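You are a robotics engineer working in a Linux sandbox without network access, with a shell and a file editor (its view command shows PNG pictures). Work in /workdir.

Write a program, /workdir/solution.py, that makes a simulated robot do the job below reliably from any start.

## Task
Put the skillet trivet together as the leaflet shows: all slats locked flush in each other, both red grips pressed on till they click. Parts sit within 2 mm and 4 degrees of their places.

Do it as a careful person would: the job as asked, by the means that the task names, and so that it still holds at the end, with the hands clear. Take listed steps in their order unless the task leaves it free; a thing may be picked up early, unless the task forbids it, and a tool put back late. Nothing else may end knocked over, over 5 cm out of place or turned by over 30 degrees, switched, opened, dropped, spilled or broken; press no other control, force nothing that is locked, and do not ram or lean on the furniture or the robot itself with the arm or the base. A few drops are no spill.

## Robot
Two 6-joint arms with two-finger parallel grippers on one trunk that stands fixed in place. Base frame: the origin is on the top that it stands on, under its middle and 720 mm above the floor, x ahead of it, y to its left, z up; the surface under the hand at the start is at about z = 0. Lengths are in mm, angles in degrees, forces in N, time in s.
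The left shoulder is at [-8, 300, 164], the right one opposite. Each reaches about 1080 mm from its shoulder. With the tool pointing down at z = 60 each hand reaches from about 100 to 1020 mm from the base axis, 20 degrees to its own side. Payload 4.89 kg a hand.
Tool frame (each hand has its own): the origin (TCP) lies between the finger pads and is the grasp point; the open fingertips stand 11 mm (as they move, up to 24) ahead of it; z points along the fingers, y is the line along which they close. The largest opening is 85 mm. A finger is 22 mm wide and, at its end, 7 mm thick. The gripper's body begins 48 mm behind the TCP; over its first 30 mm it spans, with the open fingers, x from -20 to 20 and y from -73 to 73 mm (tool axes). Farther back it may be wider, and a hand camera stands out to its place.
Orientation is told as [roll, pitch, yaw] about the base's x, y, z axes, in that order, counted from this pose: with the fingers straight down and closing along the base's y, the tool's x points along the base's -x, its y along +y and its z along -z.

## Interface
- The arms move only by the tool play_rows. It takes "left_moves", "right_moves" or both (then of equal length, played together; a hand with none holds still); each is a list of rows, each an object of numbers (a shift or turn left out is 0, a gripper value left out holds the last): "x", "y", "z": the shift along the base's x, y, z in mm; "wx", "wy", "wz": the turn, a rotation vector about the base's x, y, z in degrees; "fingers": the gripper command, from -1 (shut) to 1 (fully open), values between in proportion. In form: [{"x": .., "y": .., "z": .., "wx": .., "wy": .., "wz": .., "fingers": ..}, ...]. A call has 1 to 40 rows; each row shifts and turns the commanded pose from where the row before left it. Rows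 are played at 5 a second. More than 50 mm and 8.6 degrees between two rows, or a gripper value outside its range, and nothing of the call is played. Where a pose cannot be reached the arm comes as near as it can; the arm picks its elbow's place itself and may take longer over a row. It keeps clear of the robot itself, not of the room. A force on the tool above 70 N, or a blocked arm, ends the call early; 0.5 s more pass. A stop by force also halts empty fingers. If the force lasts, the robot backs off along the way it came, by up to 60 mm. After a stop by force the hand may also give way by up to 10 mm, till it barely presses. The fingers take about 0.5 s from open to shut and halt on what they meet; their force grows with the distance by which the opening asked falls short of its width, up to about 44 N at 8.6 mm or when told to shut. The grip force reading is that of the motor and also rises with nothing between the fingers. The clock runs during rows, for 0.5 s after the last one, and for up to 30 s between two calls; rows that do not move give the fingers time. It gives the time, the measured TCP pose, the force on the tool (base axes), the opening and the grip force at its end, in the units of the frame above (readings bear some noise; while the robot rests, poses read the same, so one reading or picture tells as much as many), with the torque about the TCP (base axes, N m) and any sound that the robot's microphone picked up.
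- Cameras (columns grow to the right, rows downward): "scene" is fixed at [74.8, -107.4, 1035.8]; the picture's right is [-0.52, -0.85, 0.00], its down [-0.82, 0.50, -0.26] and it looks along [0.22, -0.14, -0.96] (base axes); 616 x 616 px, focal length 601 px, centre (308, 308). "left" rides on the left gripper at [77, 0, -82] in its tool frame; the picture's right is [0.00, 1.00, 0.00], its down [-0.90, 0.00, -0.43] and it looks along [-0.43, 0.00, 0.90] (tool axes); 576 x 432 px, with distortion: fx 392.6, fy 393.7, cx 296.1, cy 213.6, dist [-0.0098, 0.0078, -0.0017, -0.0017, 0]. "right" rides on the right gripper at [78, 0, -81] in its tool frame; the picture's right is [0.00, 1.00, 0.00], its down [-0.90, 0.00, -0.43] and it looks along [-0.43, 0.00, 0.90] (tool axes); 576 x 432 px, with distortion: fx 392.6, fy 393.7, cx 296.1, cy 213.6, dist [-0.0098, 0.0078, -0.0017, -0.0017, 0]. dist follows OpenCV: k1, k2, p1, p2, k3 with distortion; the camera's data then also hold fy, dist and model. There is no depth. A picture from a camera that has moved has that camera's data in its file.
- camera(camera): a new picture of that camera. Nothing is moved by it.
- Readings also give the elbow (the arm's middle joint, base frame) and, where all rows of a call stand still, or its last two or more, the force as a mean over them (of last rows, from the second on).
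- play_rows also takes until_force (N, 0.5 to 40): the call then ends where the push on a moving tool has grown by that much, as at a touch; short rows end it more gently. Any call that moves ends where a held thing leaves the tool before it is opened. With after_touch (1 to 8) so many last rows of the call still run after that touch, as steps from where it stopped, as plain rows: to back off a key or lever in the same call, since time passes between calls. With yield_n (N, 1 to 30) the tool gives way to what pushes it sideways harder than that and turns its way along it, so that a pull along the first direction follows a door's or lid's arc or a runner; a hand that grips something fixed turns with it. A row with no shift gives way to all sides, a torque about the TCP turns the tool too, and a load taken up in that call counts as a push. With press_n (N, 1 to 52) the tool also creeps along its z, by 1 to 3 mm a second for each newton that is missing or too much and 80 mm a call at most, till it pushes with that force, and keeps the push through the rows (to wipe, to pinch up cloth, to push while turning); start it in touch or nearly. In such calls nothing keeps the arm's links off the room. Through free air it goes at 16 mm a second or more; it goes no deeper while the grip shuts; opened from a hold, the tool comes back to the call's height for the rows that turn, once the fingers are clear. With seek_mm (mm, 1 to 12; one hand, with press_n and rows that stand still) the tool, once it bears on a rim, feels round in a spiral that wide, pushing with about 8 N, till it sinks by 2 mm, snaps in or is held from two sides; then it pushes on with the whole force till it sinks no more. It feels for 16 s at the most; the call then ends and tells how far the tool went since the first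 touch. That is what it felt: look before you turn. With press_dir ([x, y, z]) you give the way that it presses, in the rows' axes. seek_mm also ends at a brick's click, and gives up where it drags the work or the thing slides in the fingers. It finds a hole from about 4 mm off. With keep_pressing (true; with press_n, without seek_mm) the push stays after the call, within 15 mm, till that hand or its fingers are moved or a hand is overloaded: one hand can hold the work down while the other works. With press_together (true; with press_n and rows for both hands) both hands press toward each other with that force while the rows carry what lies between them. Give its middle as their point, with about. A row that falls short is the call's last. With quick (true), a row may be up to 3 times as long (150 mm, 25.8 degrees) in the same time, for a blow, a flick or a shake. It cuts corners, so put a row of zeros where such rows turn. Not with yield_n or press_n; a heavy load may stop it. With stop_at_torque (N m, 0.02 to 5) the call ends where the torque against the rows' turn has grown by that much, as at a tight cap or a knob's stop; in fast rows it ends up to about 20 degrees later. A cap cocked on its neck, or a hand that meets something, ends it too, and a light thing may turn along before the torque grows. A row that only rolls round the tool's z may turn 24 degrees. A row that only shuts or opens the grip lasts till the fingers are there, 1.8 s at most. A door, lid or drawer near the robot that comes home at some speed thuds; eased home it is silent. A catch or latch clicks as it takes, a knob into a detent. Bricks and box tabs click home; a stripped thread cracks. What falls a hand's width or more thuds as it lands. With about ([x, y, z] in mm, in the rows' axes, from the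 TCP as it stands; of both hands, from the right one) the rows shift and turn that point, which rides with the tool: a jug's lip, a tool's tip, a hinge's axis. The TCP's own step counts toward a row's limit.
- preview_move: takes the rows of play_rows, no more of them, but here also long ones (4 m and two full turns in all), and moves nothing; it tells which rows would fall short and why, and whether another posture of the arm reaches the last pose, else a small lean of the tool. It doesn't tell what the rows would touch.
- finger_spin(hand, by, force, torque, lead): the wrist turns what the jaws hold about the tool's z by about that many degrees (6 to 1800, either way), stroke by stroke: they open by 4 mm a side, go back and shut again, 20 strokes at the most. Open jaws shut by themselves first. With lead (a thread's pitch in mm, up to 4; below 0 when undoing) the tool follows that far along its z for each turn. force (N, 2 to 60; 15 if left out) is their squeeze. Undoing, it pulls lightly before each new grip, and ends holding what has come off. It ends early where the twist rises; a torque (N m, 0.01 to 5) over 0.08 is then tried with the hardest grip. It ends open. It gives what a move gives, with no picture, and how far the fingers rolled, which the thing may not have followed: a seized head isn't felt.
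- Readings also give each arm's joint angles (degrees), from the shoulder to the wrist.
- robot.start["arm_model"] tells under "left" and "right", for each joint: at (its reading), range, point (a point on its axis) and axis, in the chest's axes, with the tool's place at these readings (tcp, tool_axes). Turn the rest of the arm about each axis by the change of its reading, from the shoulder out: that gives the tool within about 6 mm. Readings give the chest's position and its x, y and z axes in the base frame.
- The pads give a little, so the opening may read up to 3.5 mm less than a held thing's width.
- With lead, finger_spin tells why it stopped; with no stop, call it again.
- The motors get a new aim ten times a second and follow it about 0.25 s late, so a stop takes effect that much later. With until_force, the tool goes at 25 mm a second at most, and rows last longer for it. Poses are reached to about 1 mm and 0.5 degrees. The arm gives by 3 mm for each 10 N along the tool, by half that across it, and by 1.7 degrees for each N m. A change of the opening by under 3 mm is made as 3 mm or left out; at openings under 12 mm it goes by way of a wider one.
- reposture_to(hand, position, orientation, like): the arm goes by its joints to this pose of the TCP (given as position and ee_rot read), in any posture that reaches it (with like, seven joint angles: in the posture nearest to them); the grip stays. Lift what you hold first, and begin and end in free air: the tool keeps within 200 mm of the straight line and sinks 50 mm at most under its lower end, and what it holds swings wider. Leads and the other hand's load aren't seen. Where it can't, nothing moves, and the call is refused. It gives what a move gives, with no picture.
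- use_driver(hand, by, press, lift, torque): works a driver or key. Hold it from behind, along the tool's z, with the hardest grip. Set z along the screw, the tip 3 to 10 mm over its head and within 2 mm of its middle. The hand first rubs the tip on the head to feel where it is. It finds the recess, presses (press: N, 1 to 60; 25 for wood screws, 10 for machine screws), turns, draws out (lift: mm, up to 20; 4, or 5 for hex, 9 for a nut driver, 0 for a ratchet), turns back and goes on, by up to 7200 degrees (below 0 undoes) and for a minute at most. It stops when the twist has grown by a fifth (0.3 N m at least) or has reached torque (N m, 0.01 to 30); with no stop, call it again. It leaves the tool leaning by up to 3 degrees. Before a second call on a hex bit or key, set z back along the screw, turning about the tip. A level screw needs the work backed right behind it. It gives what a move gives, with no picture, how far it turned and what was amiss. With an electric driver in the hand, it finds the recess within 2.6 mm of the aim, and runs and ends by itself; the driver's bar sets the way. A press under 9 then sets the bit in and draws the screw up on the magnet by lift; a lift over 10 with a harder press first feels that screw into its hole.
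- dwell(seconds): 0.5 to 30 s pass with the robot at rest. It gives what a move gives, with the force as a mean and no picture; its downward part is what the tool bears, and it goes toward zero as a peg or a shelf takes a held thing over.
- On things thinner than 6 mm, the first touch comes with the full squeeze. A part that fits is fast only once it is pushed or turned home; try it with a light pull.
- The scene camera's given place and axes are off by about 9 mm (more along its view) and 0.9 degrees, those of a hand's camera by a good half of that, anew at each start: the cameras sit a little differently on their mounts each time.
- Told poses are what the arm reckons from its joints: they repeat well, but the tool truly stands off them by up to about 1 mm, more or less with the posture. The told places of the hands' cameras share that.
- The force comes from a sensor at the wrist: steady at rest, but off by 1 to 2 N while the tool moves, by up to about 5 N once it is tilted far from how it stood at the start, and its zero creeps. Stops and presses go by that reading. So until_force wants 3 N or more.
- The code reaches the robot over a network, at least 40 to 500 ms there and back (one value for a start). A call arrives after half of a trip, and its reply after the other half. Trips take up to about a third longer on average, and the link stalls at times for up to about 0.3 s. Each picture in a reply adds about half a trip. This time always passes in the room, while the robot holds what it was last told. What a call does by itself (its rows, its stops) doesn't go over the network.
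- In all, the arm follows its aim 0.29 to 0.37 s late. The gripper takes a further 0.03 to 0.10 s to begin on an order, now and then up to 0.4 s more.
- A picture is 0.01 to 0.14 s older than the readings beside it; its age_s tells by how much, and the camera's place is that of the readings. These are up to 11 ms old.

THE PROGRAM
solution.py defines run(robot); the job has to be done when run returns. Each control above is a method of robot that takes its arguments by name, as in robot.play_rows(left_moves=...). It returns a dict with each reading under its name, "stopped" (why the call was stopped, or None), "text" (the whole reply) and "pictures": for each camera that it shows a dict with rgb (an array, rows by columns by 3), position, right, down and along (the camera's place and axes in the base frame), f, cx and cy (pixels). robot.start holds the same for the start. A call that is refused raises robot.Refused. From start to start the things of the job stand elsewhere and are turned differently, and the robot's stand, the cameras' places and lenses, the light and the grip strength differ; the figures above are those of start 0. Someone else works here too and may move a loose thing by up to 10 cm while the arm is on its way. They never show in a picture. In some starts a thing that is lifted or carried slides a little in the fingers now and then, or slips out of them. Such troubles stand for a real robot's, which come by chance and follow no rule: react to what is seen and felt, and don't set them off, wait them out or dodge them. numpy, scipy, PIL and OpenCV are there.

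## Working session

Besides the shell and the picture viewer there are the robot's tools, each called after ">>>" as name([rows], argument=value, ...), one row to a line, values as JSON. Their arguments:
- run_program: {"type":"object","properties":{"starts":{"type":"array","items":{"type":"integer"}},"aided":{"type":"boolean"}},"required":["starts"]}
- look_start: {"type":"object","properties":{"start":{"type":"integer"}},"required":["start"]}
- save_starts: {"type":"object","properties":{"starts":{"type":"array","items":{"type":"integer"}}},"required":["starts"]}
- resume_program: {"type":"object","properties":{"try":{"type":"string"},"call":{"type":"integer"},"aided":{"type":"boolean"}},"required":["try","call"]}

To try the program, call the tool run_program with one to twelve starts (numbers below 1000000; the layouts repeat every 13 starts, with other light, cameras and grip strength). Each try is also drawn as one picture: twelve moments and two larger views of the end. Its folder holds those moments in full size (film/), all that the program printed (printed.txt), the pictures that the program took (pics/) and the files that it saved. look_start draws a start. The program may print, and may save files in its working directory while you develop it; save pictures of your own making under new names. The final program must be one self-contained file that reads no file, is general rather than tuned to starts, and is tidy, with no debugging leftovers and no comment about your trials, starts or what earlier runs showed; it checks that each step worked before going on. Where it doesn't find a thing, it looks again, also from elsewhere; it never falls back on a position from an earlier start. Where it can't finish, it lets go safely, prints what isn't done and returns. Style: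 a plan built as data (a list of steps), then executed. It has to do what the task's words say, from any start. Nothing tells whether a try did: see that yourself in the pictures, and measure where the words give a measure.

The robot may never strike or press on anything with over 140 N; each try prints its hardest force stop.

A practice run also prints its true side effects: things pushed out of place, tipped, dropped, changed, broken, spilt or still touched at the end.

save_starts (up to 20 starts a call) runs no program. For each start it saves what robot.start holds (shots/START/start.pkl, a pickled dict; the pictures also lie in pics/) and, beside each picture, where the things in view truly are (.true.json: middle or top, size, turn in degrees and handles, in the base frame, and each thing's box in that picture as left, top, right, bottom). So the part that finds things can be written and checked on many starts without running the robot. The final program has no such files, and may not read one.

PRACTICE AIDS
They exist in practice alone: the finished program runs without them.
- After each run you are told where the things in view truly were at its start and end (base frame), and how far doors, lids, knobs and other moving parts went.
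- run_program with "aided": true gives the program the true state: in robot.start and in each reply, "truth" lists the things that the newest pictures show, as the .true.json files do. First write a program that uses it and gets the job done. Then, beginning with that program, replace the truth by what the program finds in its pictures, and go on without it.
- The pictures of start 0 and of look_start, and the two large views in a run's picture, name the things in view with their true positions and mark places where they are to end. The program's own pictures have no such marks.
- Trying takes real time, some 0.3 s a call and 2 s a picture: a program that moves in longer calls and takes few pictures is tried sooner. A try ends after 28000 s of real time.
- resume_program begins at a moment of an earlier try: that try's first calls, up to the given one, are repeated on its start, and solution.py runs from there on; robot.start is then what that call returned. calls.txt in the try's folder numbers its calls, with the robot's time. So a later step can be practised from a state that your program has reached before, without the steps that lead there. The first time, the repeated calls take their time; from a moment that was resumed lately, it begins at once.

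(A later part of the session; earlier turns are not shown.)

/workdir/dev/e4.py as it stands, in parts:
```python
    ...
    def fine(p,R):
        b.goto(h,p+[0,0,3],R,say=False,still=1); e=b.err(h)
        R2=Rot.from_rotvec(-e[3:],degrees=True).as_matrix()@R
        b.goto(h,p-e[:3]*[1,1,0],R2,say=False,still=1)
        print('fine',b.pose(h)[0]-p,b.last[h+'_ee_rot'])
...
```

View /tmp/a.png

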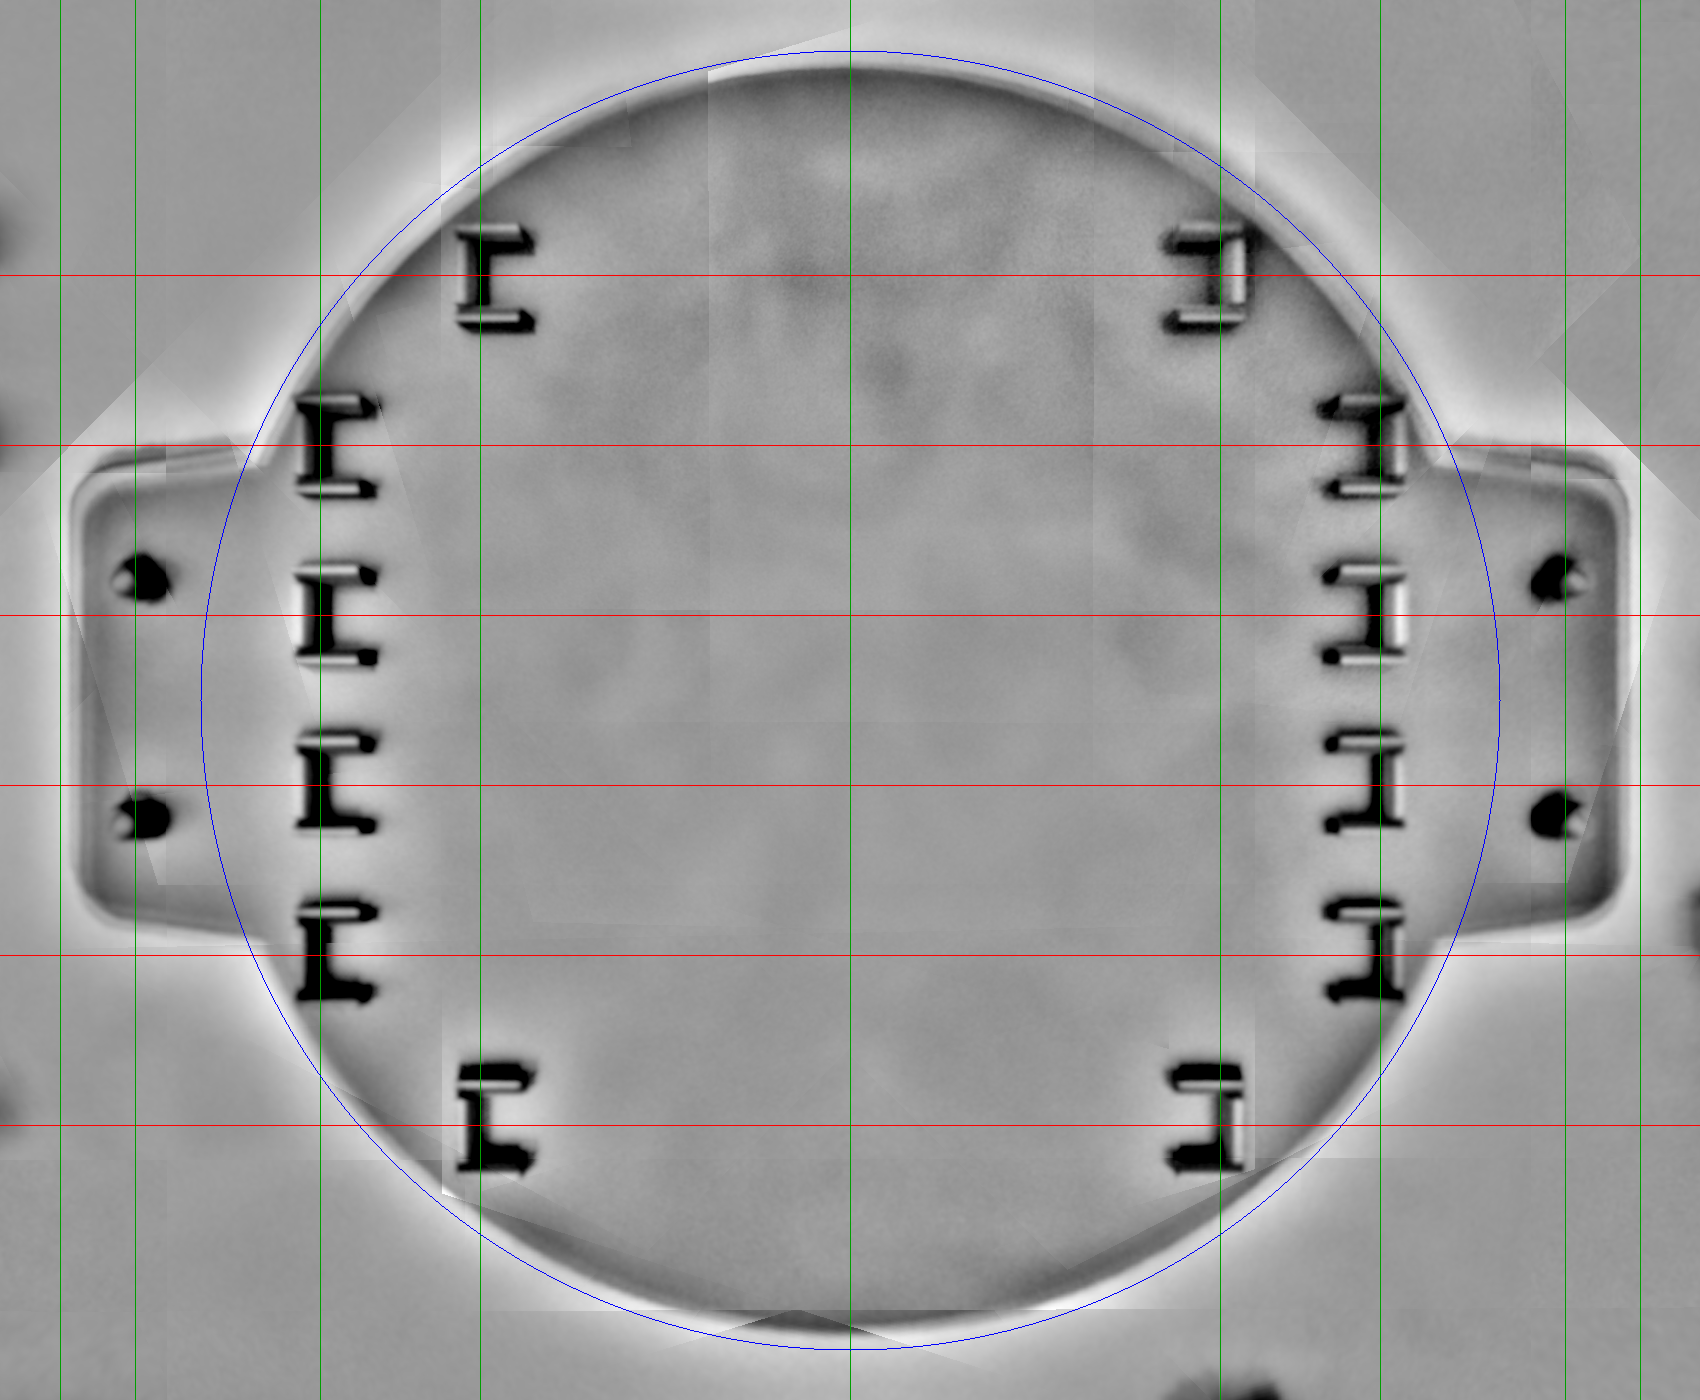

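```bash
mkdir -p /workdir/dev/src; cd /workdir/dev/src; cat > 10_head.py <<'E'
"""Puts the skillet trivet together with the two arms, guided by the hand cameras.

Lengths are in mm and forces in N; poses are 4 x 4 matrices in the base frame.
"""
from dataclasses import dataclass, field
from functools import lru_cache
from itertools import product

import cv2
import numpy as np
from scipy import ndimage
from scipy.spatial import ConvexHull
from scipy.spatial.transform import Rotation

# ---------------------------------------------------------------- the kit and the plan

PITCH = 34.0            # from one notch to the next
NOTCH = 12.4            # width of a notch
CHAMFER = 1.5           # at the ends of a slat's teeth
PLATE_RADIUS = 130.0
PLATE_TOP = 8.0
TAB_END = 158.0         # from the plate's middle to the end of a tab
PEG_LINE = 143.0        # from the plate's middle to a pair of pegs
GRIP_ROUNDING = 4.0


@dataclass(frozen=True)
class Kind:
    name: str
    colour: str
    size: tuple


LONG_PALE = Kind("long pale slat", "pale", (212.0, 12.0, 22.0))
SHORT_PALE = Kind("short pale slat", "pale", (148.0, 12.0, 22.0))
LONG_DARK = Kind("long dark slat", "dark", (212.0, 12.0, 22.0))
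SHORT_DARK = Kind("short dark slat", "dark", (148.0, 12.0, 22.0))
GRIP = Kind("red grip", "red", (80.0, 22.0, 20.0))
PLATE = Kind("plate", "grey", (2 * TAB_END, 2 * PLATE_RADIUS, PLATE_TOP))
PART_KINDS = (LONG_PALE, SHORT_PALE, LONG_DARK, SHORT_DARK, GRIP)


@dataclass(frozen=True)
class Slot:
    """A part's place on the plate, whose x runs from tab to tab."""
    kind: Kind
    x: float
    y: float
    yaw: float


INNER = [k * PITCH for k in (-1.5, -0.5, 0.5, 1.5)]
OUTER = [k * PITCH for k in (-2.5, 2.5)]
SLOTS = ([Slot(LONG_PALE, 0, y, 0) for y in INNER] + [Slot(SHORT_PALE, 0, y, 0) for y in OUTER]
         + [Slot(LONG_DARK, x, 0, 90) for x in INNER] + [Slot(SHORT_DARK, x, 0, 90) for x in OUTER]
         + [Slot(GRIP, x, 0, 90) for x in (-PEG_LINE, PEG_LINE)])
E
cat > 20_poses.py <<'E'
# ---------------------------------------------------------------- poses

UP = np.array([0.0, 0.0, 1.0])
FINGERS_DOWN = np.diag([-1.0, 1.0, -1.0, 1.0])


def shift(x=0.0, y=0.0, z=0.0):
    pose = np.eye(4)
    pose[:3, 3] = x, y, z
    return pose


def turn(axes, degrees):
    pose = np.eye(4)
    pose[:3, :3] = Rotation.from_euler(axes, degrees, degrees=True).as_matrix()
    return pose


def level_pose(x, y, z, yaw):
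    return shift(x, y, z) @ turn("z", yaw)


def twist_pose(twist):
    """The pose for a shift (mm) and a rotation vector (degrees)."""
    pose = shift(*twist[:3])
    pose[:3, :3] = Rotation.from_rotvec(twist[3:], degrees=True).as_matrix()
    return pose


def pose_twist(pose):
    return np.r_[pose[:3, 3], Rotation.from_matrix(pose[:3, :3]).as_rotvec(degrees=True)]


def inverse(pose):
    return np.linalg.inv(pose)


def place(pose, points):
    return points @ pose[:3, :3].T + pose[:3, 3]


def heading(pose):
    return np.degrees(np.arctan2(pose[1, 0], pose[0, 0]))


def wrapped(degrees, period=360.0):
    return (degrees + period / 2) % period - period / 2


def norm(vectors):
    return np.linalg.norm(vectors, axis=-1)


def unit(vectors):
    return vectors / (norm(vectors)[..., None] + 1e-9)


def dot(a, b):
    return (a * b).sum(-1)


def box_corners(low, high):
    return np.array(list(product(*zip(low, high))), float)


def slot_pose(slot):
    """Where a seated part's middle lies, counted from the plate's middle."""
    return level_pose(slot.x, slot.y, (PLATE_TOP + slot.kind.size[2]) / 2, slot.yaw)
E
cat > 30_shapes.py <<'E'
# ---------------------------------------------------------------- what the things look like

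UPRIGHT, ON_SIDE, UPSIDE_DOWN = 0, 90, 180      # a part's roll about its length
WARM, BLUE, RED = range(3)                      # the picture channel that shows an edge


def half_size(kind, roll):
    length, width, height = kind.size
    return np.array([length, height, width] if roll == ON_SIDE else kind.size) / 2


@dataclass
class Edges:
    """Points on a thing's outline, each with its tangent and the way out of the thing."""
    points: np.ndarray
    tangents: np.ndarray
    outward: np.ndarray
    channel: np.ndarray
    weight: np.ndarray      # share of one independent reading
    end: np.ndarray         # -1 or 1 on the thing's two ends, else 0

    @staticmethod
    def along(points, outward, channel, readings, end=0):
        count = len(points)
        outward = np.broadcast_to(np.asarray(outward, float), (count, 3))
        return Edges(points, unit(np.gradient(points, axis=0)), outward, np.full(count, channel),
                     np.full(count, readings / count), np.full(count, end))

    @staticmethod
    def line(start, stop, outward, channel, readings, end=0):
        count = max(3, int(norm(np.subtract(stop, start)) / 3.5))
        return Edges.along(np.linspace(start, stop, count), outward, channel, readings, end)

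    @staticmethod
    def joined(pieces):
        return Edges(*(np.concatenate(column) for column in zip(*(vars(p).values() for p in pieces))))

    def only(self, keep):
        return Edges(*(column[keep] for column in vars(self).values()))

    def moved(self, pose):
        axes = pose[:3, :3].T
        return Edges(place(pose, self.points), self.tangents @ axes, self.outward @ axes,
                     self.channel, self.weight, self.end)


def teeth(kind):
    """From where to where each tooth of a slat runs."""
    half = kind.size[0] / 2
    notches = [x for x in sorted(INNER + OUTER) if abs(x) < half]
    return list(zip([-half] + [x + NOTCH / 2 for x in notches], [x - NOTCH / 2 for x in notches] + [half]))


@lru_cache(None)
def slat_edges(kind, roll):
    """The edges of the faces that a slat turns upward."""
    half, side, top = half_size(kind, roll)
    lines = []
    if roll == ON_SIDE:
        comb = -1 if kind.colour == "pale" else 1
        lines.append(((3 - half, -comb * side, top), (half - 3, -comb * side, top), (0, -comb, 0), WARM, 3))
        for a, b in teeth(kind):
            lines.append(((a + 3, comb * side, top), (b - 3, comb * side, top), (0, comb, 0), WARM, 0.5))
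            for x, way in ((a, -1), (b, 1)):
                if abs(x) == half:
                    lines.append(((x, 3 - side, top), (x, side - 3, top), (way, 0, 0), WARM, 1, way))
                else:
                    lines.append(((x, comb * 3, top), (x, comb * 8, top), (way, 0, 0), WARM, 0.2))
            if b < half:
                lines.append(((b + 3, 0, top), (b + NOTCH - 3, 0, top), (0, comb, 0), WARM, 0.2))
    else:
        notches_up = (kind.colour == "pale") == (roll == UPRIGHT)
        for a, b in teeth(kind) if notches_up else [(-half, half)]:
            for way in (-1, 1):
                lines.append(((a + 3, way * side, top), (b - 3, way * side, top), (0, way, 0), WARM,
                              3 * (b - a) / (2 * half)))
            for x, way in ((a, -1), (b, 1)):
                reading = (1, way) if abs(x) == half else (0.1, 0)
                lines.append(((x, -3, top - CHAMFER), (x, 3, top - CHAMFER), (way, 0, 0), WARM, *reading))
    return Edges.joined([Edges.line(*line) for line in lines])


def grip_edges(roll, eye):
    """The outline of the rounded grip as it is seen from eye, in the grip's own axes."""
    core = half_size(GRIP, roll) - GRIP_ROUNDING
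    pieces = []
    for axis, first, second in ((0, 1, 2), (1, 0, 2), (2, 0, 1)):
        for a, b in product((-1, 1), repeat=2):
            middle = np.zeros(3)
            middle[[first, second]] = a * core[first], b * core[second]
            sight = eye - middle
            if (a * sight[first] > 0) == (b * sight[second] > 0):
                continue
            tangent = np.eye(3)[axis]
            outward = unit(np.cross(tangent, sight))
            outward *= np.sign(outward @ middle)
            middle += GRIP_ROUNDING * outward
            reach = tangent * (core[axis] - 1)
            readings, end = (2.5, 0) if axis == 0 else (1.0 if axis == 1 else 0.2, a)
            pieces.append(Edges.line(middle - reach, middle + reach, outward, RED, readings, end))
    return Edges.joined(pieces)


@lru_cache(None)
def rim_edges():
    """The upper rim of the plate: two arcs and two slightly tapered tabs."""
    top = PLATE_TOP / 2
    angles = np.radians(np.arange(25, 156, 1.5))
    radial = np.c_[np.cos(angles), np.sin(angles), 0 * angles]
    pieces = []
    for way in (-1, 1):
        pieces.append(Edges.along(way * PLATE_RADIUS * radial + top * UP, way * radial, BLUE, 8))
        pieces.append(Edges.line((way * TAB_END, -34, top), (way * TAB_END, 34, top), (way, 0, 0), BLUE, 2.5, way))
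        for side in (-1, 1):
            pieces.append(Edges.line((way * 126, side * 48.5, top), (way * 147, side * 46.0, top),
                                     (way * 0.12, side, 0), BLUE, 1, way))
    return Edges.joined(pieces)


def plate_outline(margin=0.0):
    """The plate's disc and its bar of tabs as two convex polygons."""
    angles = np.radians(np.arange(0, 360, 10))
    disc = (PLATE_RADIUS + margin) * np.c_[np.cos(angles), np.sin(angles), 0 * angles]
    return disc, box_corners((-TAB_END - margin, -49 - margin, -4), (TAB_END + margin, 49 + margin, 4))


@dataclass(eq=False)
class Thing:
    """A part or the plate; its pose has x along its length and z up."""
    kind: Kind
    pose: np.ndarray
    roll: int = UPRIGHT
    filled: list = field(default_factory=list)      # the plate's slots that hold a part

    @property
    def half(self):
        return half_size(self.kind, self.roll)

    @property
    def middle(self):
        return self.pose[:3, 3]

    def at(self, pose):
        return Thing(self.kind, pose, self.roll, self.filled)

    def seated(self, slot):
        return Thing(slot.kind, self.pose @ slot_pose(slot))

    def blocks(self):
        """The boxes that may hide something or be in the way."""
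        return [self.seated(slot) for slot in self.filled] if self.kind == PLATE else [self]

    def corners(self, margin=0.0):
        return place(self.pose, box_corners(-self.half - margin, self.half + margin))

    def distance(self, points):
        """Signed distance of points from the thing's box."""
        beyond = np.abs(place(inverse(self.pose), points)) - self.half
        return norm(np.maximum(beyond, 0)) + np.minimum(beyond.max(-1), 0)

    def hides(self, eye, points):
        """Which of the points lie behind the thing's box, seen from eye."""
        into = inverse(self.pose)
        start, ray = place(into, points), place(into, eye) - place(into, points)
        ray = np.where(np.abs(ray) < 1e-6, 1e-6, ray)
        a, b = (-self.half - start) / ray, (self.half - start) / ray
        return np.maximum(np.minimum(a, b).max(-1), 0) < np.minimum(np.maximum(a, b).min(-1), 1)

    def edges(self, eye):
        """The edges that a camera at eye can measure, in the base frame."""
        own_eye = place(inverse(self.pose), eye)
        if self.kind == GRIP:
            return grip_edges(self.roll, own_eye).moved(self.pose)
        if self.kind != PLATE:
            return slat_edges(self.kind, self.roll).moved(self.pose)
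        rim = rim_edges()
        wall_shows = dot(unit(own_eye - rim.points), rim.outward) > 0
        rim = Edges(rim.points - np.outer(wall_shows, PLATE_TOP * UP), rim.tangents, rim.outward, rim.channel,
                    rim.weight * np.where(wall_shows, 0.1, 1.0), rim.end)
        slats = [slat_edges(slot.kind, UPRIGHT).moved(slot_pose(slot))
                 for slot in self.filled if slot.kind.colour == "pale"]
        return Edges.joined([rim] + slats).moved(self.pose)
E
cat > 40_body.py <<'E'
# ---------------------------------------------------------------- the robot's own shape

UPPER_ARM, FOREARM, WRIST_OFFSET, WRIST_LINK, TOOL_LENGTH = 425.0, 392.0, 134.0, 100.0, 242.0
JOINT_LOW = np.array([-165.0, -90.0, 14.0, -62.0, 20.0, -170.0])
JOINT_HIGH = np.array([165.0, 108.0, 157.0, 268.0, 160.0, 170.0])
FULLY_OPEN = 85.0


def finger_reach(gap):
    """How far the fingertips stand ahead of the TCP."""
    return np.sqrt(57.5 ** 2 - (gap / 2 - 5.6) ** 2) - 33.3


def finger_boxes(gap):
    """Corners of the boxes that hold the fingers and their links, in the tool frame."""
    tip, inner = finger_reach(gap), gap / 2
    pad = box_corners((-11, inner, tip - 40), (11, inner + 8, tip))
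    back = np.r_[box_corners((-8, inner + 6, tip - 20), (8, inner + 13, tip - 17)),
                 box_corners((-14, inner + 2, tip - 58), (14, inner + 31, tip - 46))]
    links = np.r_[box_corners((-20, inner + 2, tip - 52), (20, inner + 31, tip - 39)),
                  box_corners((-20, 0, -90), (20, 68, -72))]
    return [box * (1, way, 1) for box in (pad, back, links) for way in (-1, 1)]


@lru_cache(64)
def hand_spheres(gap):
    """Rows of (x, y, z, radius) in the tool frame that fill the fingers, the gripper and its camera."""
    tip, inner = finger_reach(gap), gap / 2
    finger = [(x, inner + 3.6, tip - z, 3.6) for x in (-7.5, 7.5) for z in (3.6, 14)]
    finger += [(0, inner + 7, tip - 26, 11), (0, inner + 17, tip - 47, 18), (0, 50, -76, 21), (0, 24, -70, 26)]
    body = [(0, 0, -105, 42), (0, 0, -145, 42), (80, 0, -95, 32), (50, 0, -125, 30)]
    return np.array([(x, way * y, z, r) for x, y, z, r in finger for way in (-1, 1)] + body)


def segment_distance(points, start, stop):
    """Distances of points (n, m, 3) from one segment (n, 3) for each n."""
    along = (stop - start)[:, None]
    offset = points - start[:, None]
    return norm(offset - np.clip(dot(offset, along) / dot(along, along), 0, 1)[..., None] * along)


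class Linkage:
    """The joint angles and the links of one arm for a batch of tool poses."""

    def __init__(self, shoulder, tools):
        mirror = np.array([1.0, -np.sign(shoulder[1]), 1.0])
        shoulder = shoulder * mirror
        across, ahead = tools[:, :3, 0] * mirror, tools[:, :3, 2] * mirror
        wrist = tools[:, :3, 3] * mirror - TOOL_LENGTH * ahead
        reach = wrist - shoulder
        radius = norm(reach[:, :2])
        swing = np.arctan2(reach[:, 1], reach[:, 0]) - np.arcsin(WRIST_OFFSET / np.maximum(radius, WRIST_OFFSET))
        out = np.c_[np.cos(swing), np.sin(swing), 0 * swing]
        side = np.cross(UP, out)
        link = unit(np.cross(ahead, side))
        r, z = dot(reach - WRIST_LINK * link, out), (reach - WRIST_LINK * link)[:, 2]
        cosine = np.clip((r * r + z * z - UPPER_ARM ** 2 - FOREARM ** 2) / (2 * UPPER_ARM * FOREARM), -1, 1)
        bend = np.arccos(cosine)
        lean = np.arctan2(r, z) - np.arctan2(FOREARM * np.sin(bend), UPPER_ARM + FOREARM * cosine)
        pitch = np.degrees(lean + bend - np.arctan2(dot(link, out), link[:, 2])) + 90
        spin = np.arctan2(dot(across, np.cross(link, ahead)), -dot(across, link))
        self.angles = np.c_[wrapped(np.degrees(swing)), np.degrees(lean), np.degrees(bend), wrapped(pitch - 103) + 103,
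                            np.degrees(np.arccos(np.clip(dot(ahead, side), -1, 1))), np.degrees(spin)]
        self.slack = np.minimum(np.minimum(self.angles - JOINT_LOW, JOINT_HIGH - self.angles).min(1),
                                radius - WRIST_OFFSET - 25)

        axis = np.broadcast_to(shoulder, wrist.shape)
        upper = out * np.sin(lean)[:, None] + UP * np.cos(lean)[:, None]
        root, elbow = axis + 138 * side, axis + 7 * side + UPPER_ARM * upper
        middle = wrist - WRIST_LINK * link
        first = middle - 127 * side
        capsules = {"foot": (axis - 164 * UP, axis - 120 * UP, 76), "column": (axis - 100 * UP, axis + 20 * UP, 60),
                    "shoulder": (root - 100 * side, root + 20 * side, 60), "upper": (root, root + 400 * upper, 52),
                    "elbow": (elbow - 10 * side, elbow + 140 * side, 60), "forearm": (elbow, first, 42),
                    "wrist 1": (first - 20 * side, first + 120 * side, 42),
                    "wrist 2": (middle - 10 * link, middle + 110 * link, 42),
                    "wrist 3": (wrist - 20 * ahead, wrist + 60 * ahead, 42)}
        self.capsules = {name: (a * mirror, b * mirror, r) for name, (a, b, r) in capsules.items()}

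    def spheres(self, names=None):
        """Centres (n, m, 3) and radii (m) that fill the named links."""
        centres, radii = [], []
        for name in names or self.capsules:
            start, stop, radius = self.capsules[name]
            count = 2 + int(norm(stop[0] - start[0]) / 60)
            centres.append(np.linspace(start, stop, count, axis=1))
            radii += [radius] * count
        return np.concatenate(centres, 1), np.array(radii, float)

    def clearance(self, centres, radii, names=None):
        """The least gap between spheres (n, m, 3) and the named links."""
        return np.min([(segment_distance(centres, start, stop) - radii - radius).min(1)
                       for start, stop, radius in map(self.capsules.get, names or self.capsules)], axis=0)
E
cat > 50_view.py <<'E'
# ---------------------------------------------------------------- pictures

def camera_pose(picture):
    pose = shift(*picture["position"])
    left, _, right = np.linalg.svd(np.c_[picture["right"], picture["down"], picture["along"]])
    pose[:3, :3] = left @ right
    return pose


def sample(image, pixels, outside=0.0):
    """The image's values at sub-pixel places (..., 2)."""
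    values = ndimage.map_coordinates(image, [pixels[..., 1].ravel(), pixels[..., 0].ravel()], order=1, cval=outside)
    return values.reshape(pixels.shape[:-1])


class View:
    """One picture of a hand camera, with the channels in which the things stand out."""

    def __init__(self, picture, hand, correction, table_tint=None):
        self.hand = hand
        self.focal = np.array([picture["f"], picture.get("fy", picture["f"])])
        self.centre = np.array([picture["cx"], picture["cy"]])
        self.distortion = picture.get("dist", np.zeros(5))
        self.told = camera_pose(picture)
        self.correct(correction)
        self.rgb = np.asarray(picture["rgb"])
        self.clear = np.ones(self.rgb.shape[:2], np.float32)
        self.table_tint = table_tint

    def correct(self, correction):
        self.correction = np.array(correction)
        self.pose = self.told @ twist_pose(correction)
        self.eye = self.pose[:3, 3]

    def depth(self, points):
        return (points - self.eye) @ self.pose[:3, 2]

    def project(self, points):
        own = (points - self.eye) @ self.pose[:3, :3]
        flat = np.clip(own[..., :2] / np.maximum(own[..., 2:], 1e-3), -4, 4)
        x, y = flat[..., 0], flat[..., 1]
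        k1, k2, p1, p2, k3 = self.distortion
        r2 = np.minimum(x * x + y * y, 2.0)
        radial = 1 + r2 * (k1 + r2 * (k2 + r2 * k3))
        bent = np.stack([x * radial + 2 * p1 * x * y + p2 * (r2 + 2 * x * x),
                         y * radial + 2 * p2 * x * y + p1 * (r2 + 2 * y * y)], -1)
        return bent * self.focal + self.centre

    def paint(self, mask, corners, value):
        """Fills the outline of a convex body in mask."""
        if self.depth(corners).min() > 5:
            cv2.fillConvexPoly(mask, cv2.convexHull(self.project(corners).round().astype(np.int32)), value)

    def mask_robot(self, boxes, centres, radii):
        """Leaves out the pixels that show the given boxes and spheres of the robot."""
        for box in boxes:
            self.paint(self.clear, box, 0)
        around = np.radians(np.arange(0, 360, 30))
        for centre, radius in zip(centres, radii):
            sight = unit(centre - self.eye)
            first = unit(np.cross(sight, self.pose[:3, 0]))
            ring = np.outer(np.cos(around), first) + np.outer(np.sin(around), np.cross(sight, first))
            if norm(centre - self.eye) > 1.5 * radius:
                self.paint(self.clear, centre + 1.1 * radius * ring, 0)
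        self.clear = cv2.erode(self.clear, np.ones((9, 9), np.uint8))

    def develop(self):
        """Works out the colour channels against the table's own blue."""
        rgb = self.rgb.astype(np.float32)
        logs = np.log(cv2.GaussianBlur(rgb, (0, 0), 1.3) + 6)
        blue, green = logs[..., 2] - logs[..., 0], logs[..., 1] - logs[..., 0]
        lit = (self.clear > 0) & (logs[..., 1] > np.log(45))
        bluest = np.percentile(blue[lit], 90) if lit.any() else 0.0
        if self.table_tint is None or bluest > self.table_tint[0] - 0.12:
            table = lit & (np.abs(blue - bluest + 0.04) < 0.08)
            self.table_tint = (np.median(blue[table]), np.median(green[table])) if table.any() else (0.35, 0.2)
        self.warmth = self.table_tint[0] - blue
        self.yellow = green - self.table_tint[1] + 0.55 * self.warmth
        self.light = logs[..., 1]
        self.table = ((self.warmth < 0.2) & (self.light > np.log(30)) & (self.yellow < 0.15)
                      & (self.clear > 0)).astype(np.float32)
        r, g, b = np.moveaxis(cv2.GaussianBlur(rgb, (0, 0), 0.7), -1, 0)
        self.channels = [r - b * np.exp(-self.table_tint[0]), b, r - g * np.exp(0.35 - self.table_tint[1])]

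    def shows(self, points):
        return sample(self.clear, self.project(points)) > 0.99

    def from_above(self, images, height, step=2.0, radius=430.0):
        """The images as a map of the level plane at height, and the place of the map's first cell."""
        lean = self.pose[:2, 2] / max(-self.pose[2, 2], 0.5)
        radius = min(radius, 1.1 * (self.eye[2] - height) + 60)
        origin = self.eye[:2] + 0.8 * lean * (self.eye[2] - height) - radius
        cells = np.arange(0, 2 * radius, step)
        points = np.stack(np.meshgrid(origin[0] + cells, origin[1] + cells, [height], indexing="ij"), -1)[:, :, 0]
        pixels = self.project(points).astype(np.float32)
        return [cv2.remap(image, pixels, None, cv2.INTER_LINEAR) for image in images], origin
E
cat > 60_fit.py <<'E'
# ---------------------------------------------------------------- fitting a thing's edges to a picture

PROFILE_STEP = 0.5      # px
FAINTEST_EDGE = 0.05    # relative fall of a channel for each px
IN_PLANE = [0, 1, 5]


class Probe:
    """A thing's edges that a view shows, and how their pixels move with the thing's pose."""

    def __init__(self, view, thing, others):
        edges = thing.edges(view.eye)
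        self.whole = edges
        keep = view.shows(edges.points + 1.5 * edges.outward) & view.shows(edges.points - 1.5 * edges.outward)
        for other in others:
            keep &= ~other.hides(view.eye, edges.points + 1.5 * edges.outward)
        if thing.kind == PLATE:
            for block in thing.blocks():
                outside = edges.points + 1.5 * edges.outward
                keep &= ~block.hides(view.eye, outside) | (block.distance(edges.points) < 0.1)
        self.view, self.edges = view, edges.only(keep)
        points = self.edges.points
        self.pixels = view.project(points)
        slopes = np.stack([view.project(points + 0.1 * axis) - self.pixels for axis in np.eye(3)], -1) / 0.1
        tangents = unit(dot(slopes, self.edges.tangents[:, None]))
        normals = np.c_[tangents[:, 1], -tangents[:, 0]]
        self.normals = normals * np.sign(dot(normals, dot(slopes, self.edges.outward[:, None])))[:, None]
        gain = np.einsum("ni,nij->nj", self.normals, slopes) @ thing.pose[:3, :3]
        self.scale = norm(gain)
        self.jacobian = np.c_[gain, np.radians(np.cross(place(inverse(thing.pose), points), gain))]

    def profiles(self, width):
        """Offsets in px along each edge's normal, and how steeply the picture falls there."""
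        steps = int(width / PROFILE_STEP) + 8
        offsets = np.arange(-steps, steps + 1) * PROFILE_STEP
        pixels = self.pixels[:, None] + offsets[:, None] * self.normals[:, None]
        values = np.zeros(pixels.shape[:2], np.float32)
        for channel in np.unique(self.edges.channel):
            rows = self.edges.channel == channel
            values[rows] = sample(self.view.channels[channel], pixels[rows])
        fall = -ndimage.gaussian_filter1d(values, 1.6, axis=1, order=1) / PROFILE_STEP
        fall[self.edges.channel == BLUE] *= -1
        fall *= ndimage.minimum_filter1d(sample(self.view.clear, pixels), 9, axis=1) > 0.99
        return offsets, fall, np.maximum(ndimage.maximum_filter1d(values, 13, axis=1), 0) + 15

    def residuals(self, window):
        """How many px outside its expected place each edge is found, and whether it is found."""
        offsets, fall, level = self.profiles(2.5 * window)
        peak = (fall[:, 1:-1] >= fall[:, :-2]) & (fall[:, 1:-1] > fall[:, 2:])
        peak &= fall[:, 1:-1] > FAINTEST_EDGE * level[:, 1:-1]
        appeal = peak * fall[:, 1:-1] * np.exp(-0.5 * (offsets[1:-1] / window) ** 2)
        rows, best = np.arange(len(fall)), appeal.argmax(1) + 1
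        before, at, after = (fall[rows, best + k] for k in (-1, 0, 1))
        found = offsets[best] + PROFILE_STEP * 0.5 * (before - after) / np.minimum(before - 2 * at + after, -1e-6)
        return found, (appeal.max(1) > 0) & (np.abs(found) < 2.5 * window)


@dataclass
class Fit:
    """A thing where a picture shows it, and how well the picture bears that out."""
    thing: Thing
    in_view: float = 0.0        # share of its edges that the picture could show
    support: float = 0.0        # share of these that are there
    ends_found: int = 0
    ends_missing: int = 0
    rows: np.ndarray = None     # whitened equations: rows @ twist = misfit
    misfit: np.ndarray = None
    spread: np.ndarray = None   # standard error of the twist

    @property
    def good(self):
        return self.support > 0.6 and self.in_view > 0.15 and not self.ends_missing

    @property
    def whole(self):
        return self.good and self.support > 0.7 and self.in_view > 0.6 and self.ends_found == 2


def search(view, thing, reach, others):
    """Moves the thing within reach (along, across, yaw) to where its edges match best, coarse to fine."""
    reach = np.array(reach, float)
    for _ in range(3):
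        probe = Probe(view, thing, others)
        if len(probe.pixels) < 8:
            break
        jacobian = probe.jacobian[:, IN_PLANE]
        sweep = np.abs(jacobian).max(0) * reach
        counts = np.clip(np.ceil(sweep), 1, 7).astype(int)
        coarseness = (sweep / counts).max()
        offsets, fall, level = probe.profiles(sweep.sum())
        strength = np.clip(fall / level - 0.02, 0, 0.16)
        strength = ndimage.maximum_filter1d(strength, 1 + 2 * int(0.8 * coarseness), axis=1)
        strength = ndimage.gaussian_filter1d(strength, 0.5 + 0.5 * coarseness, axis=1)
        grid = np.array(list(product(*(np.linspace(-1, 1, 2 * n + 1) for n in counts))))
        columns = np.rint(((grid * reach) @ jacobian.T - offsets[0]) / PROFILE_STEP).astype(int)
        score = strength[np.arange(len(strength)), columns] @ np.sqrt(probe.edges.weight)
        x, y, yaw = grid[np.argmax(score * (1 - 0.01 * dot(grid, grid)))] * reach
        thing = thing.at(thing.pose @ level_pose(x, y, 0, yaw))
        reach *= 1.3 / counts
        if coarseness < 1.3:
            break
    return thing


def fit(view, thing, spread, others=(), reach=None):
    """Fits the thing to the view; spread is the standard error of its given pose, as a twist."""
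    spread = np.array(spread, float)
    given = thing.pose
    others = [block for other in others for block in other.blocks()]
    thing = search(view, thing, 2.5 * spread[IN_PLANE] if reach is None else reach, others)
    for window in (2.5, 2.0, 1.5, 1.5):
        probe = Probe(view, thing, others)
        if len(probe.pixels) < 8:
            return Fit(thing)
        offsets, found = probe.residuals(window)
        noise = 0.35 + 0.08 * probe.scale
        weight = np.sqrt(found * probe.edges.weight / (1 + (offsets / (0.5 * window + noise)) ** 4)) / noise
        rows, misfit = probe.jacobian * weight[:, None], offsets * weight
        covariance = np.linalg.inv(rows.T @ rows + np.diag(spread ** -2))
        step = covariance @ (rows.T @ misfit + pose_twist(inverse(thing.pose) @ given) / spread ** 2)
        thing = thing.at(thing.pose @ twist_pose(step))
    there = found & (np.abs(offsets - probe.jacobian @ step) < 1.2 + 0.4 * probe.scale)
    weight, end = probe.edges.weight, probe.edges.end
    shown = [way for way in (-1, 1) if weight[end == way].sum() > 0.4 * probe.whole.weight[probe.whole.end == way].sum()]
    ends_found = sum(np.average(there[end == way], weights=weight[end == way]) > 0.45 for way in shown)
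    basis, triangle = np.linalg.qr(rows)
    return Fit(thing, len(weight) / len(probe.whole.weight), np.average(there, weights=np.sqrt(weight)), ends_found,
               len(shown) - ends_found, triangle, basis.T @ misfit - triangle @ step, np.sqrt(np.diag(covariance)))
E
cat > ../build.py <<'E'
"""build.py [dev-file ...]: concatenates dev/src (+ dev files) into solution.py"""
import sys,glob
def source(extra=()):
    return '\n\n'.join(open(f).read().rstrip('\n')+'\n' for f in sorted(glob.glob('/workdir/dev/src/*.py'))+list(extra))
if __name__=='__main__':
    open('/workdir/solution.py','w').write(source(['/workdir/dev/'+a for a in sys.argv[1:]]))
E
cat > ../off.py <<'E'
# offline helpers: exec this
import sys,glob,pickle,time,json
for _f in sorted(glob.glob('/workdir/dev/src/*.py')): exec(compile(open(_f).read(),_f,'exec'))
np.set_printoptions(precision=2,suppress=True,linewidth=170)
SH={'left':np.array([60,420,164.]),'right':np.array([60,-420,164.])}
def tool_of(last,h): return shift(*last[h+'_position'])@turn('xyz',last[h+'_ee_rot'])@FINGERS_DOWN
def mkview(pic,h,last,delta=np.zeros(6),tint=None):
    v=View(pic,h,delta,tint); tool=tool_of(last,h)
    C=[];R=[]
    for k in SH:
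        c,r=Linkage(SH[k],tool_of(last,k)[None]).spheres(); C.append(c[0]);R.append(r)
        if k!=h:
            s=hand_spheres(round(last[k+'_finger_gap'])); C.append(place(tool_of(last,k),s[:,:3])); R.append(s[:,3])
    v.mask_robot([place(tool,b) for b in finger_boxes(last[h+'_finger_gap'])],np.concatenate(C),np.concatenate(R)); v.develop(); return v
KN={k.name:k for k in PART_KINDS}; KN['trivet grip']=GRIP; KN['trivet plate']=PLATE
def tthing(t):
    k=KN[t['name']]; c=t['centre']
    return Thing(k,level_pose(c[0],c[1],4 if k==PLATE else c[2],t['yaw']+(90 if k==GRIP else 0)))
def tthings(T): return [tthing(t) for t in T if t['name'] in KN]
def draw(v,things=(),sc=1,mask=True,gamma=.7,col=(0,255,0)):
    im=((v.rgb[...,::-1]/255.)**gamma*255).astype('u1'); im=cv2.resize(im,None,fx=sc,fy=sc,interpolation=cv2.INTER_CUBIC)
    if mask:
        cs,_=cv2.findContours((v.clear<.5).astype('u1'),cv2.RETR_LIST,cv2.CHAIN_APPROX_NONE); cv2.drawContours(im,[(c*sc).astype('i4') for c in cs],-1,(255,0,255))
    for t in things:
        p=Probe(v,t,[]); 
        if not len(p.pixels): continue
        o,f=p.residuals(1.5)
        for q,ok in zip((p.pixels+.5)*sc-.5,f&(abs(o)<1.2+.4*p.scale)): cv2.circle(im,(int(round(q[0])),int(round(q[1]))),0 if sc==1 else 1,col if ok else (0,0,255),-1)
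    return im
def mont(ims,cols,out='/tmp/a.png'):
    ims=list(ims)
    while len(ims)%cols: ims.append(np.zeros_like(ims[0]))
    cv2.imwrite(out,np.vstack([np.hstack(ims[i:i+cols]) for i in range(0,len(ims),cols)]))
def oldlog(run):
    for e in pickle.load(open(f'/workdir/runs/{run}/log.pkl','rb')):
        if e[1]!='scene': yield e[0],e[1],e[2]['pictures'][e[1]],e[3],e[2].get('truth',[])
E
cd /workdir; cat > /tmp/t1.py <<'E'
exec(open('/workdir/dev/off.py').read())
d=np.array([-1.41,-2.32,-3.,.1,.35,.28])
L=list(oldlog('006_start4')); ims=[]
for i in (1,5,6,19,22,30):
    n,h,pic,last,T=L[i]; v=mkview(pic,h,last,d); t0=time.time()
    F=[fit(v,t,[2,2,.5,.1,.1,1.5]) for t in tthings(T)]
    print(i,n,'tint',v.table_tint,time.time()-t0)
    for f,t in zip(F,tthings(T)):
        if f.in_view>0: print('   ',t.kind.name,pose_twist(inverse(t.pose)@f.thing.pose),'%.2f %.2f'%(f.in_view,f.support),f.ends_found,f.ends_missing,f.spread)
    ims.append(draw(v,[f.thing for f in F]))
mont(ims,3)
E
python3 /tmp/t1.py
```

```text
1 x tint (np.float32(-0.11024535), np.float32(-0.06705046)) 0.038184165954589844
    plate [ 0.44 -0.75  0.11  0.01 -0.    0.02] 0.07 0.67 0 0 [0.57 0.67 0.4  0.1  0.1  0.25]
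5 pale tint (np.float32(0.33767128), np.float32(0.18475008)) 0.06000518798828125
    plate [ 0.4   0.05 -0.37  0.    0.   -0.  ] 0.59 0.95 0 0 [0.22 0.15 0.15 0.09 0.1  1.5 ]
    short dark slat [ 0.07 -2.57  0.01  0.    0.    1.3 ] 0.10 0.00 0 0 [2.   1.5  0.5  0.1  0.1  1.34]
    long pale slat [ 0.69 -0.33  0.1   0.   -0.   -0.01] 0.41 0.77 0 0 [0.51 0.44 0.46 0.1  0.1  0.45]
    short pale slat [ 0.51 -0.18 -0.02  0.    0.    0.09] 0.26 0.94 1 0 [0.62 1.03 0.48 0.1  0.1  0.96]
6 pale tint (np.float32(-0.102330685), np.float32(-0.06131673)) 0.04402565956115723
    plate [ 0.09  0.06 -0.01  0.   -0.   -0.  ] 0.07 1.00 0 0 [1.26 0.39 0.39 0.1  0.1  1.5 ]
    long pale slat [-0.26  0.15  0.16 -0.   -0.   -0.05] 0.43 0.73 0 0 [0.34 0.44 0.45 0.1  0.1  0.45]
19 dark tint (np.float32(0.30964422), np.float32(0.16640055)) 0.039797306060791016
    short dark slat [-0.01  0.8  -0.08  0.    0.    0.53] 0.23 1.00 0 0 [2.   0.58 0.49 0.1  0.1  0.67]
    long dark slat [ 0.1   0.52 -0.03 -0.   -0.   -0.04] 0.30 1.00 1 0 [0.16 0.39 0.49 0.1  0.1  0.29]
    red grip [-0.2   1.22 -0.26 -0.    0.01 -0.08] 0.60 1.00 1 0 [0.34 0.39 0.46 0.1  0.1  0.42]
22 dark tint (np.float32(0.3194275), np.float32(0.17854428)) 0.04054546356201172
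    plate [ 0.2   0.28 -0.61 -0.02  0.03 -0.1 ] 0.21 0.96 0 0 [0.19 0.16 0.25 0.1  0.09 0.22]
    long pale slat [-0.01 -1.76 -0.08  0.    0.   -0.94] 0.14 1.00 1 0 [0.38 0.75 0.37 0.1  0.1  0.42]
    long dark slat [ 0.74  0.73 -0.04 -0.   -0.   -0.03] 0.31 1.00 1 0 [0.16 0.35 0.49 0.1  0.1  0.26]
30 grip tint (np.float32(0.30222774), np.float32(0.1660446)) 0.05446314811706543
    plate [ 1.32  0.62  0.03 -0.   -0.    0.51] 0.14 0.29 0 1 [0.38 1.52 0.5  0.1  0.1  0.68]
    short dark slat [ 0.32  0.7   0.02 -0.   -0.    0.52] 0.51 1.00 1 0 [0.26 0.42 0.49 0.1  0.1  0.38]
    long dark slat [ 0.11  0.4  -0.01 -0.   -0.    0.01] 0.21 1.00 1 0 [0.26 0.89 0.49 0.1  0.1  0.6 ]
    long pale slat [-0.41  0.3   0.11  0.   -0.    0.09] 0.26 0.97 0 0 [0.36 0.92 0.46 0.1  0.1  0.68]
    red grip [-1.25  0.24 -0.25 -0.   -0.01 -0.05] 0.42 0.90 2 0 [0.34 0.52 0.34 0.1  0.1  0.99]
```

View /tmp/a.png

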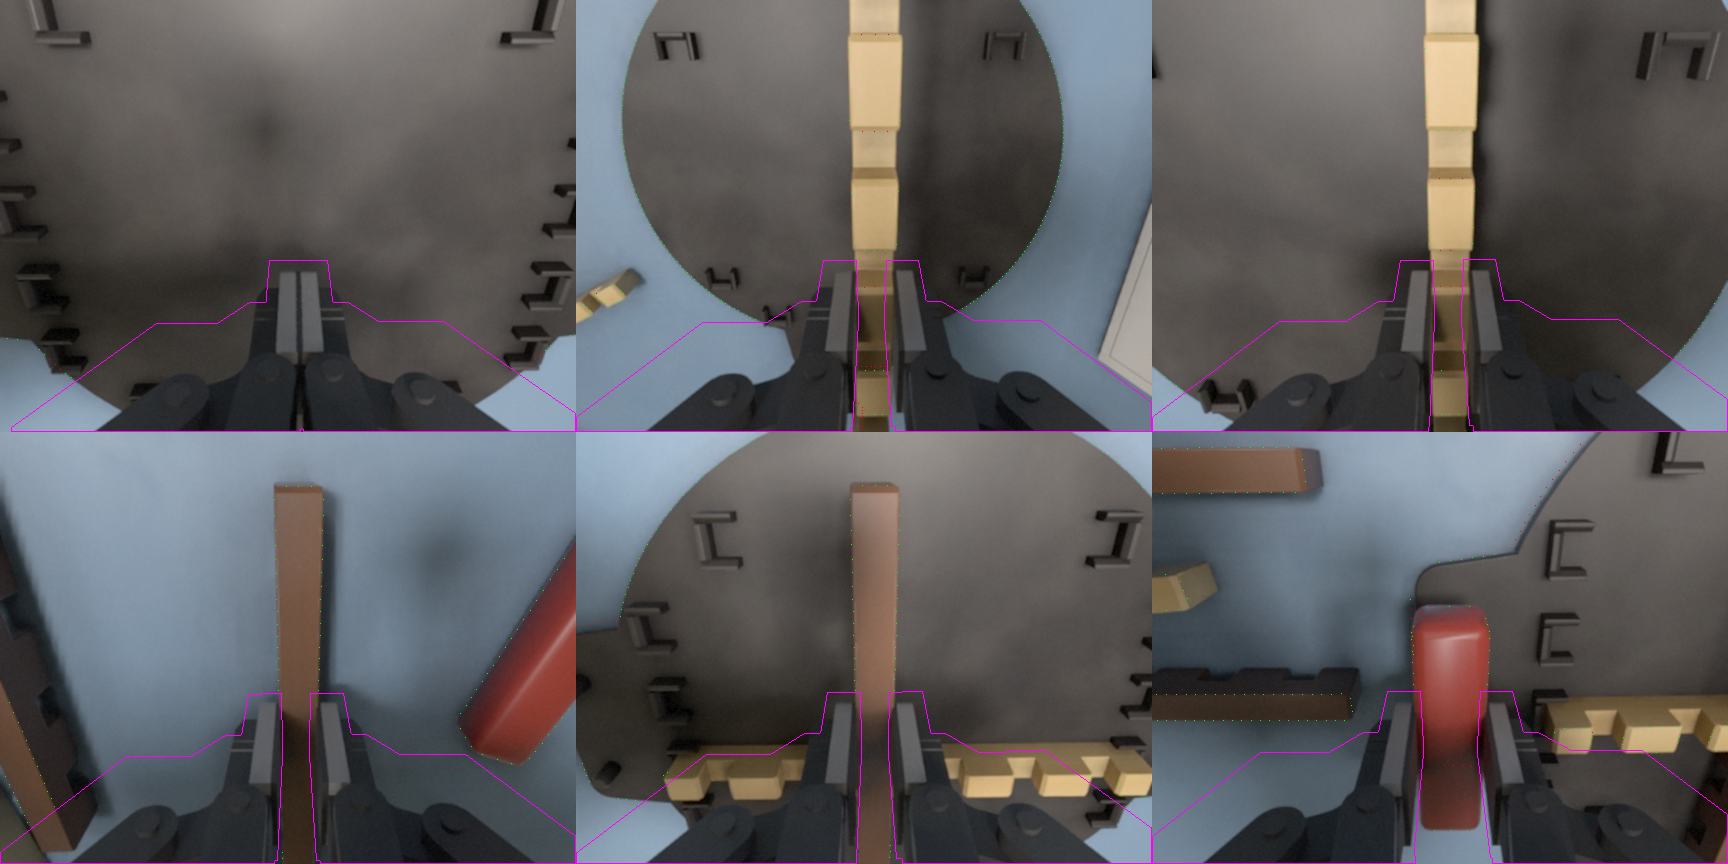

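```bash
cd /workdir; python3 - <<'E'
s=open('dev/src/40_body.py').read()
a=s.index("    back = np.r_"); b=s.index("@lru_cache(64)")
s=s[:a]+'''    joint = box_corners((-10, inner + 2, tip - 56), (10, inner + 14, tip - 42))
    back = np.r_[joint, box_corners((-7, inner + 6, tip - 22), (7, inner + 13, tip - 20))]
    links = np.r_[joint, box_corners((-10, inner + 14, tip - 58), (10, inner + 30, tip - 47)),
                  box_corners((-16, 0, -90), (16, 64, -76))]
    return [box * (1, way, 1) for box in (pad, back, links) for way in (-1, 1)]


'''+s[b:]
open('dev/src/40_body.py','w').write(s)
E
cat > /tmp/t1.py <<'E'
exec(open('/workdir/dev/off.py').read())
d=np.array([-1.41,-2.32,-3.,.1,.35,.28])
L=list(oldlog('006_start4')); ims=[]
for i in (1,2,22,26,30):
    n,h,pic,last,T=L[i]; v=mkview(pic,h,last,d,(.32,.17)); ims.append(draw(v,gamma=.5))
n,h,pic,last,T=list(oldlog('004_start4'))[3]; ims.append(draw(mkview(pic,h,last,d),gamma=.5))
mont([i[200:] for i in ims],3)
# bias study
L=[e for e in oldlog('004_start4') if e[0]=='cal']
from scipy.optimize import least_squares
for name in ('gamma','linear'):
  V=[mkview(e[2],e[1],e[3],d,(.32,.17)) for e in L]
  if name=='linear':
    for v in V:
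        r,g,b=np.moveaxis(cv2.GaussianBlur((v.rgb.astype('f4')/255)**2.2*500,(0,0),.7),-1,0); v.channels=[r-b*np.exp(-2.2*v.table_tint[0]),b,r-g*np.exp(2.2*(.35-v.table_tint[1]))]
  TT={}
  for e in L:
    for t in e[4]:
        if t['name'] in KN: TT[tuple(t['centre'])]=tthing(t)
  TT=list(TT.values()); dd=d.copy()
  for it in range(3):
    A=[];y=[];W=[];tag=[]
    for vi,v in enumerate(V):
        v.correct(dd)
        for k,t in enumerate(TT):
            f=fit(v,t,[2,2,.5,.1,.1,1.5],[o for o in TT if o is not t])
            if not f.good: continue
            if it==0 and f.whole: TT[k]=t=t.at(level_pose(*f.thing.middle[:2],t.middle[2],heading(f.thing.pose)))
            p=Probe(v,f.thing,[o for o in TT if o is not t and o.kind!=PLATE]); o,ok=p.residuals(1.5); ok&=abs(o)<2.5
            o=o+p.jacobian@pose_twist(inverse(t.pose)@f.thing.pose)
            B=np.array([pose_twist(inverse(t.pose)@v.pose@twist_pose(-1e-3*e)@inverse(v.pose)@t.pose)/1e-3 for e in np.eye(6)]).T
            near=dot(v.eye-p.edges.points,p.edges.outward)>0
            for j in np.where(ok)[0]:
                row=np.zeros(6+3*len(TT)+40); row[:6]=p.jacobian[j]@B; row[6+3*k:9+3*k]=p.jacobian[j,IN_PLANE]
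                c=['pale','dark','red','grey'].index(t.kind.colour)*4+near[j]*2+(p.edges.end[j]!=0)
                if t.kind.colour=='pale' and p.edges.end[j]==0 and abs(p.edges.outward[j]@t.pose[:3,0])>.9: c=16+near[j]
                row[6+3*len(TT)+c]=1; row[6+3*len(TT)+20+c]=p.scale[j]
                A.append(row);y.append(o[j]);W.append(p.edges.weight[j]**.5);tag.append(c)
    A=np.array(A);y=np.array(y);W=np.array(W);tag=np.array(tag)
    pr=np.r_[np.full(6+3*len(TT),.01),np.full(20,.05),np.full(20,.5)]
    x=np.linalg.lstsq(np.r_[A*W[:,None],np.diag(pr)],np.r_[y*W,0*pr],rcond=None)[0]
    dd=pose_twist(twist_pose(dd)@twist_pose(x[:6]))
    TT=[t.at(t.pose@level_pose(x[6+3*k],x[7+3*k],0,x[8+3*k])) for k,t in enumerate(TT)]
  r=y-A@x; print(name,dd)
  for c in range(18):
    if (tag==c).sum(): print('  ',(['pale','dark','red','grey','cross'][c//4]),'near' if (c&2 if c<16 else c&1) else 'far ','end' if c&1 and c<16 else '   ',(tag==c).sum(),'px %.2f mm %.2f at1.5 %.2f sd %.2f'%(x[-40+c],x[-20+c],x[-40+c]+1.5*x[-20+c],r[tag==c].std()))
E
python3 /tmp/t1.py
```

```text
Traceback (most recent call last):
  File "/tmp/t1.py", line 41, in <module>
    x=np.linalg.lstsq(np.r_[A*W[:,None],np.diag(pr)],np.r_[y*W,0*pr],rcond=None)[0]
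                      ~~~~~^^^^^^^^^^^^^^^^^^^^^^^^^
ValueError: all the input array dimensions except for the concatenation axis must match exactly, but along dimension 1, the array at index 0 has size 0 and the array at index 1 has size 46
```

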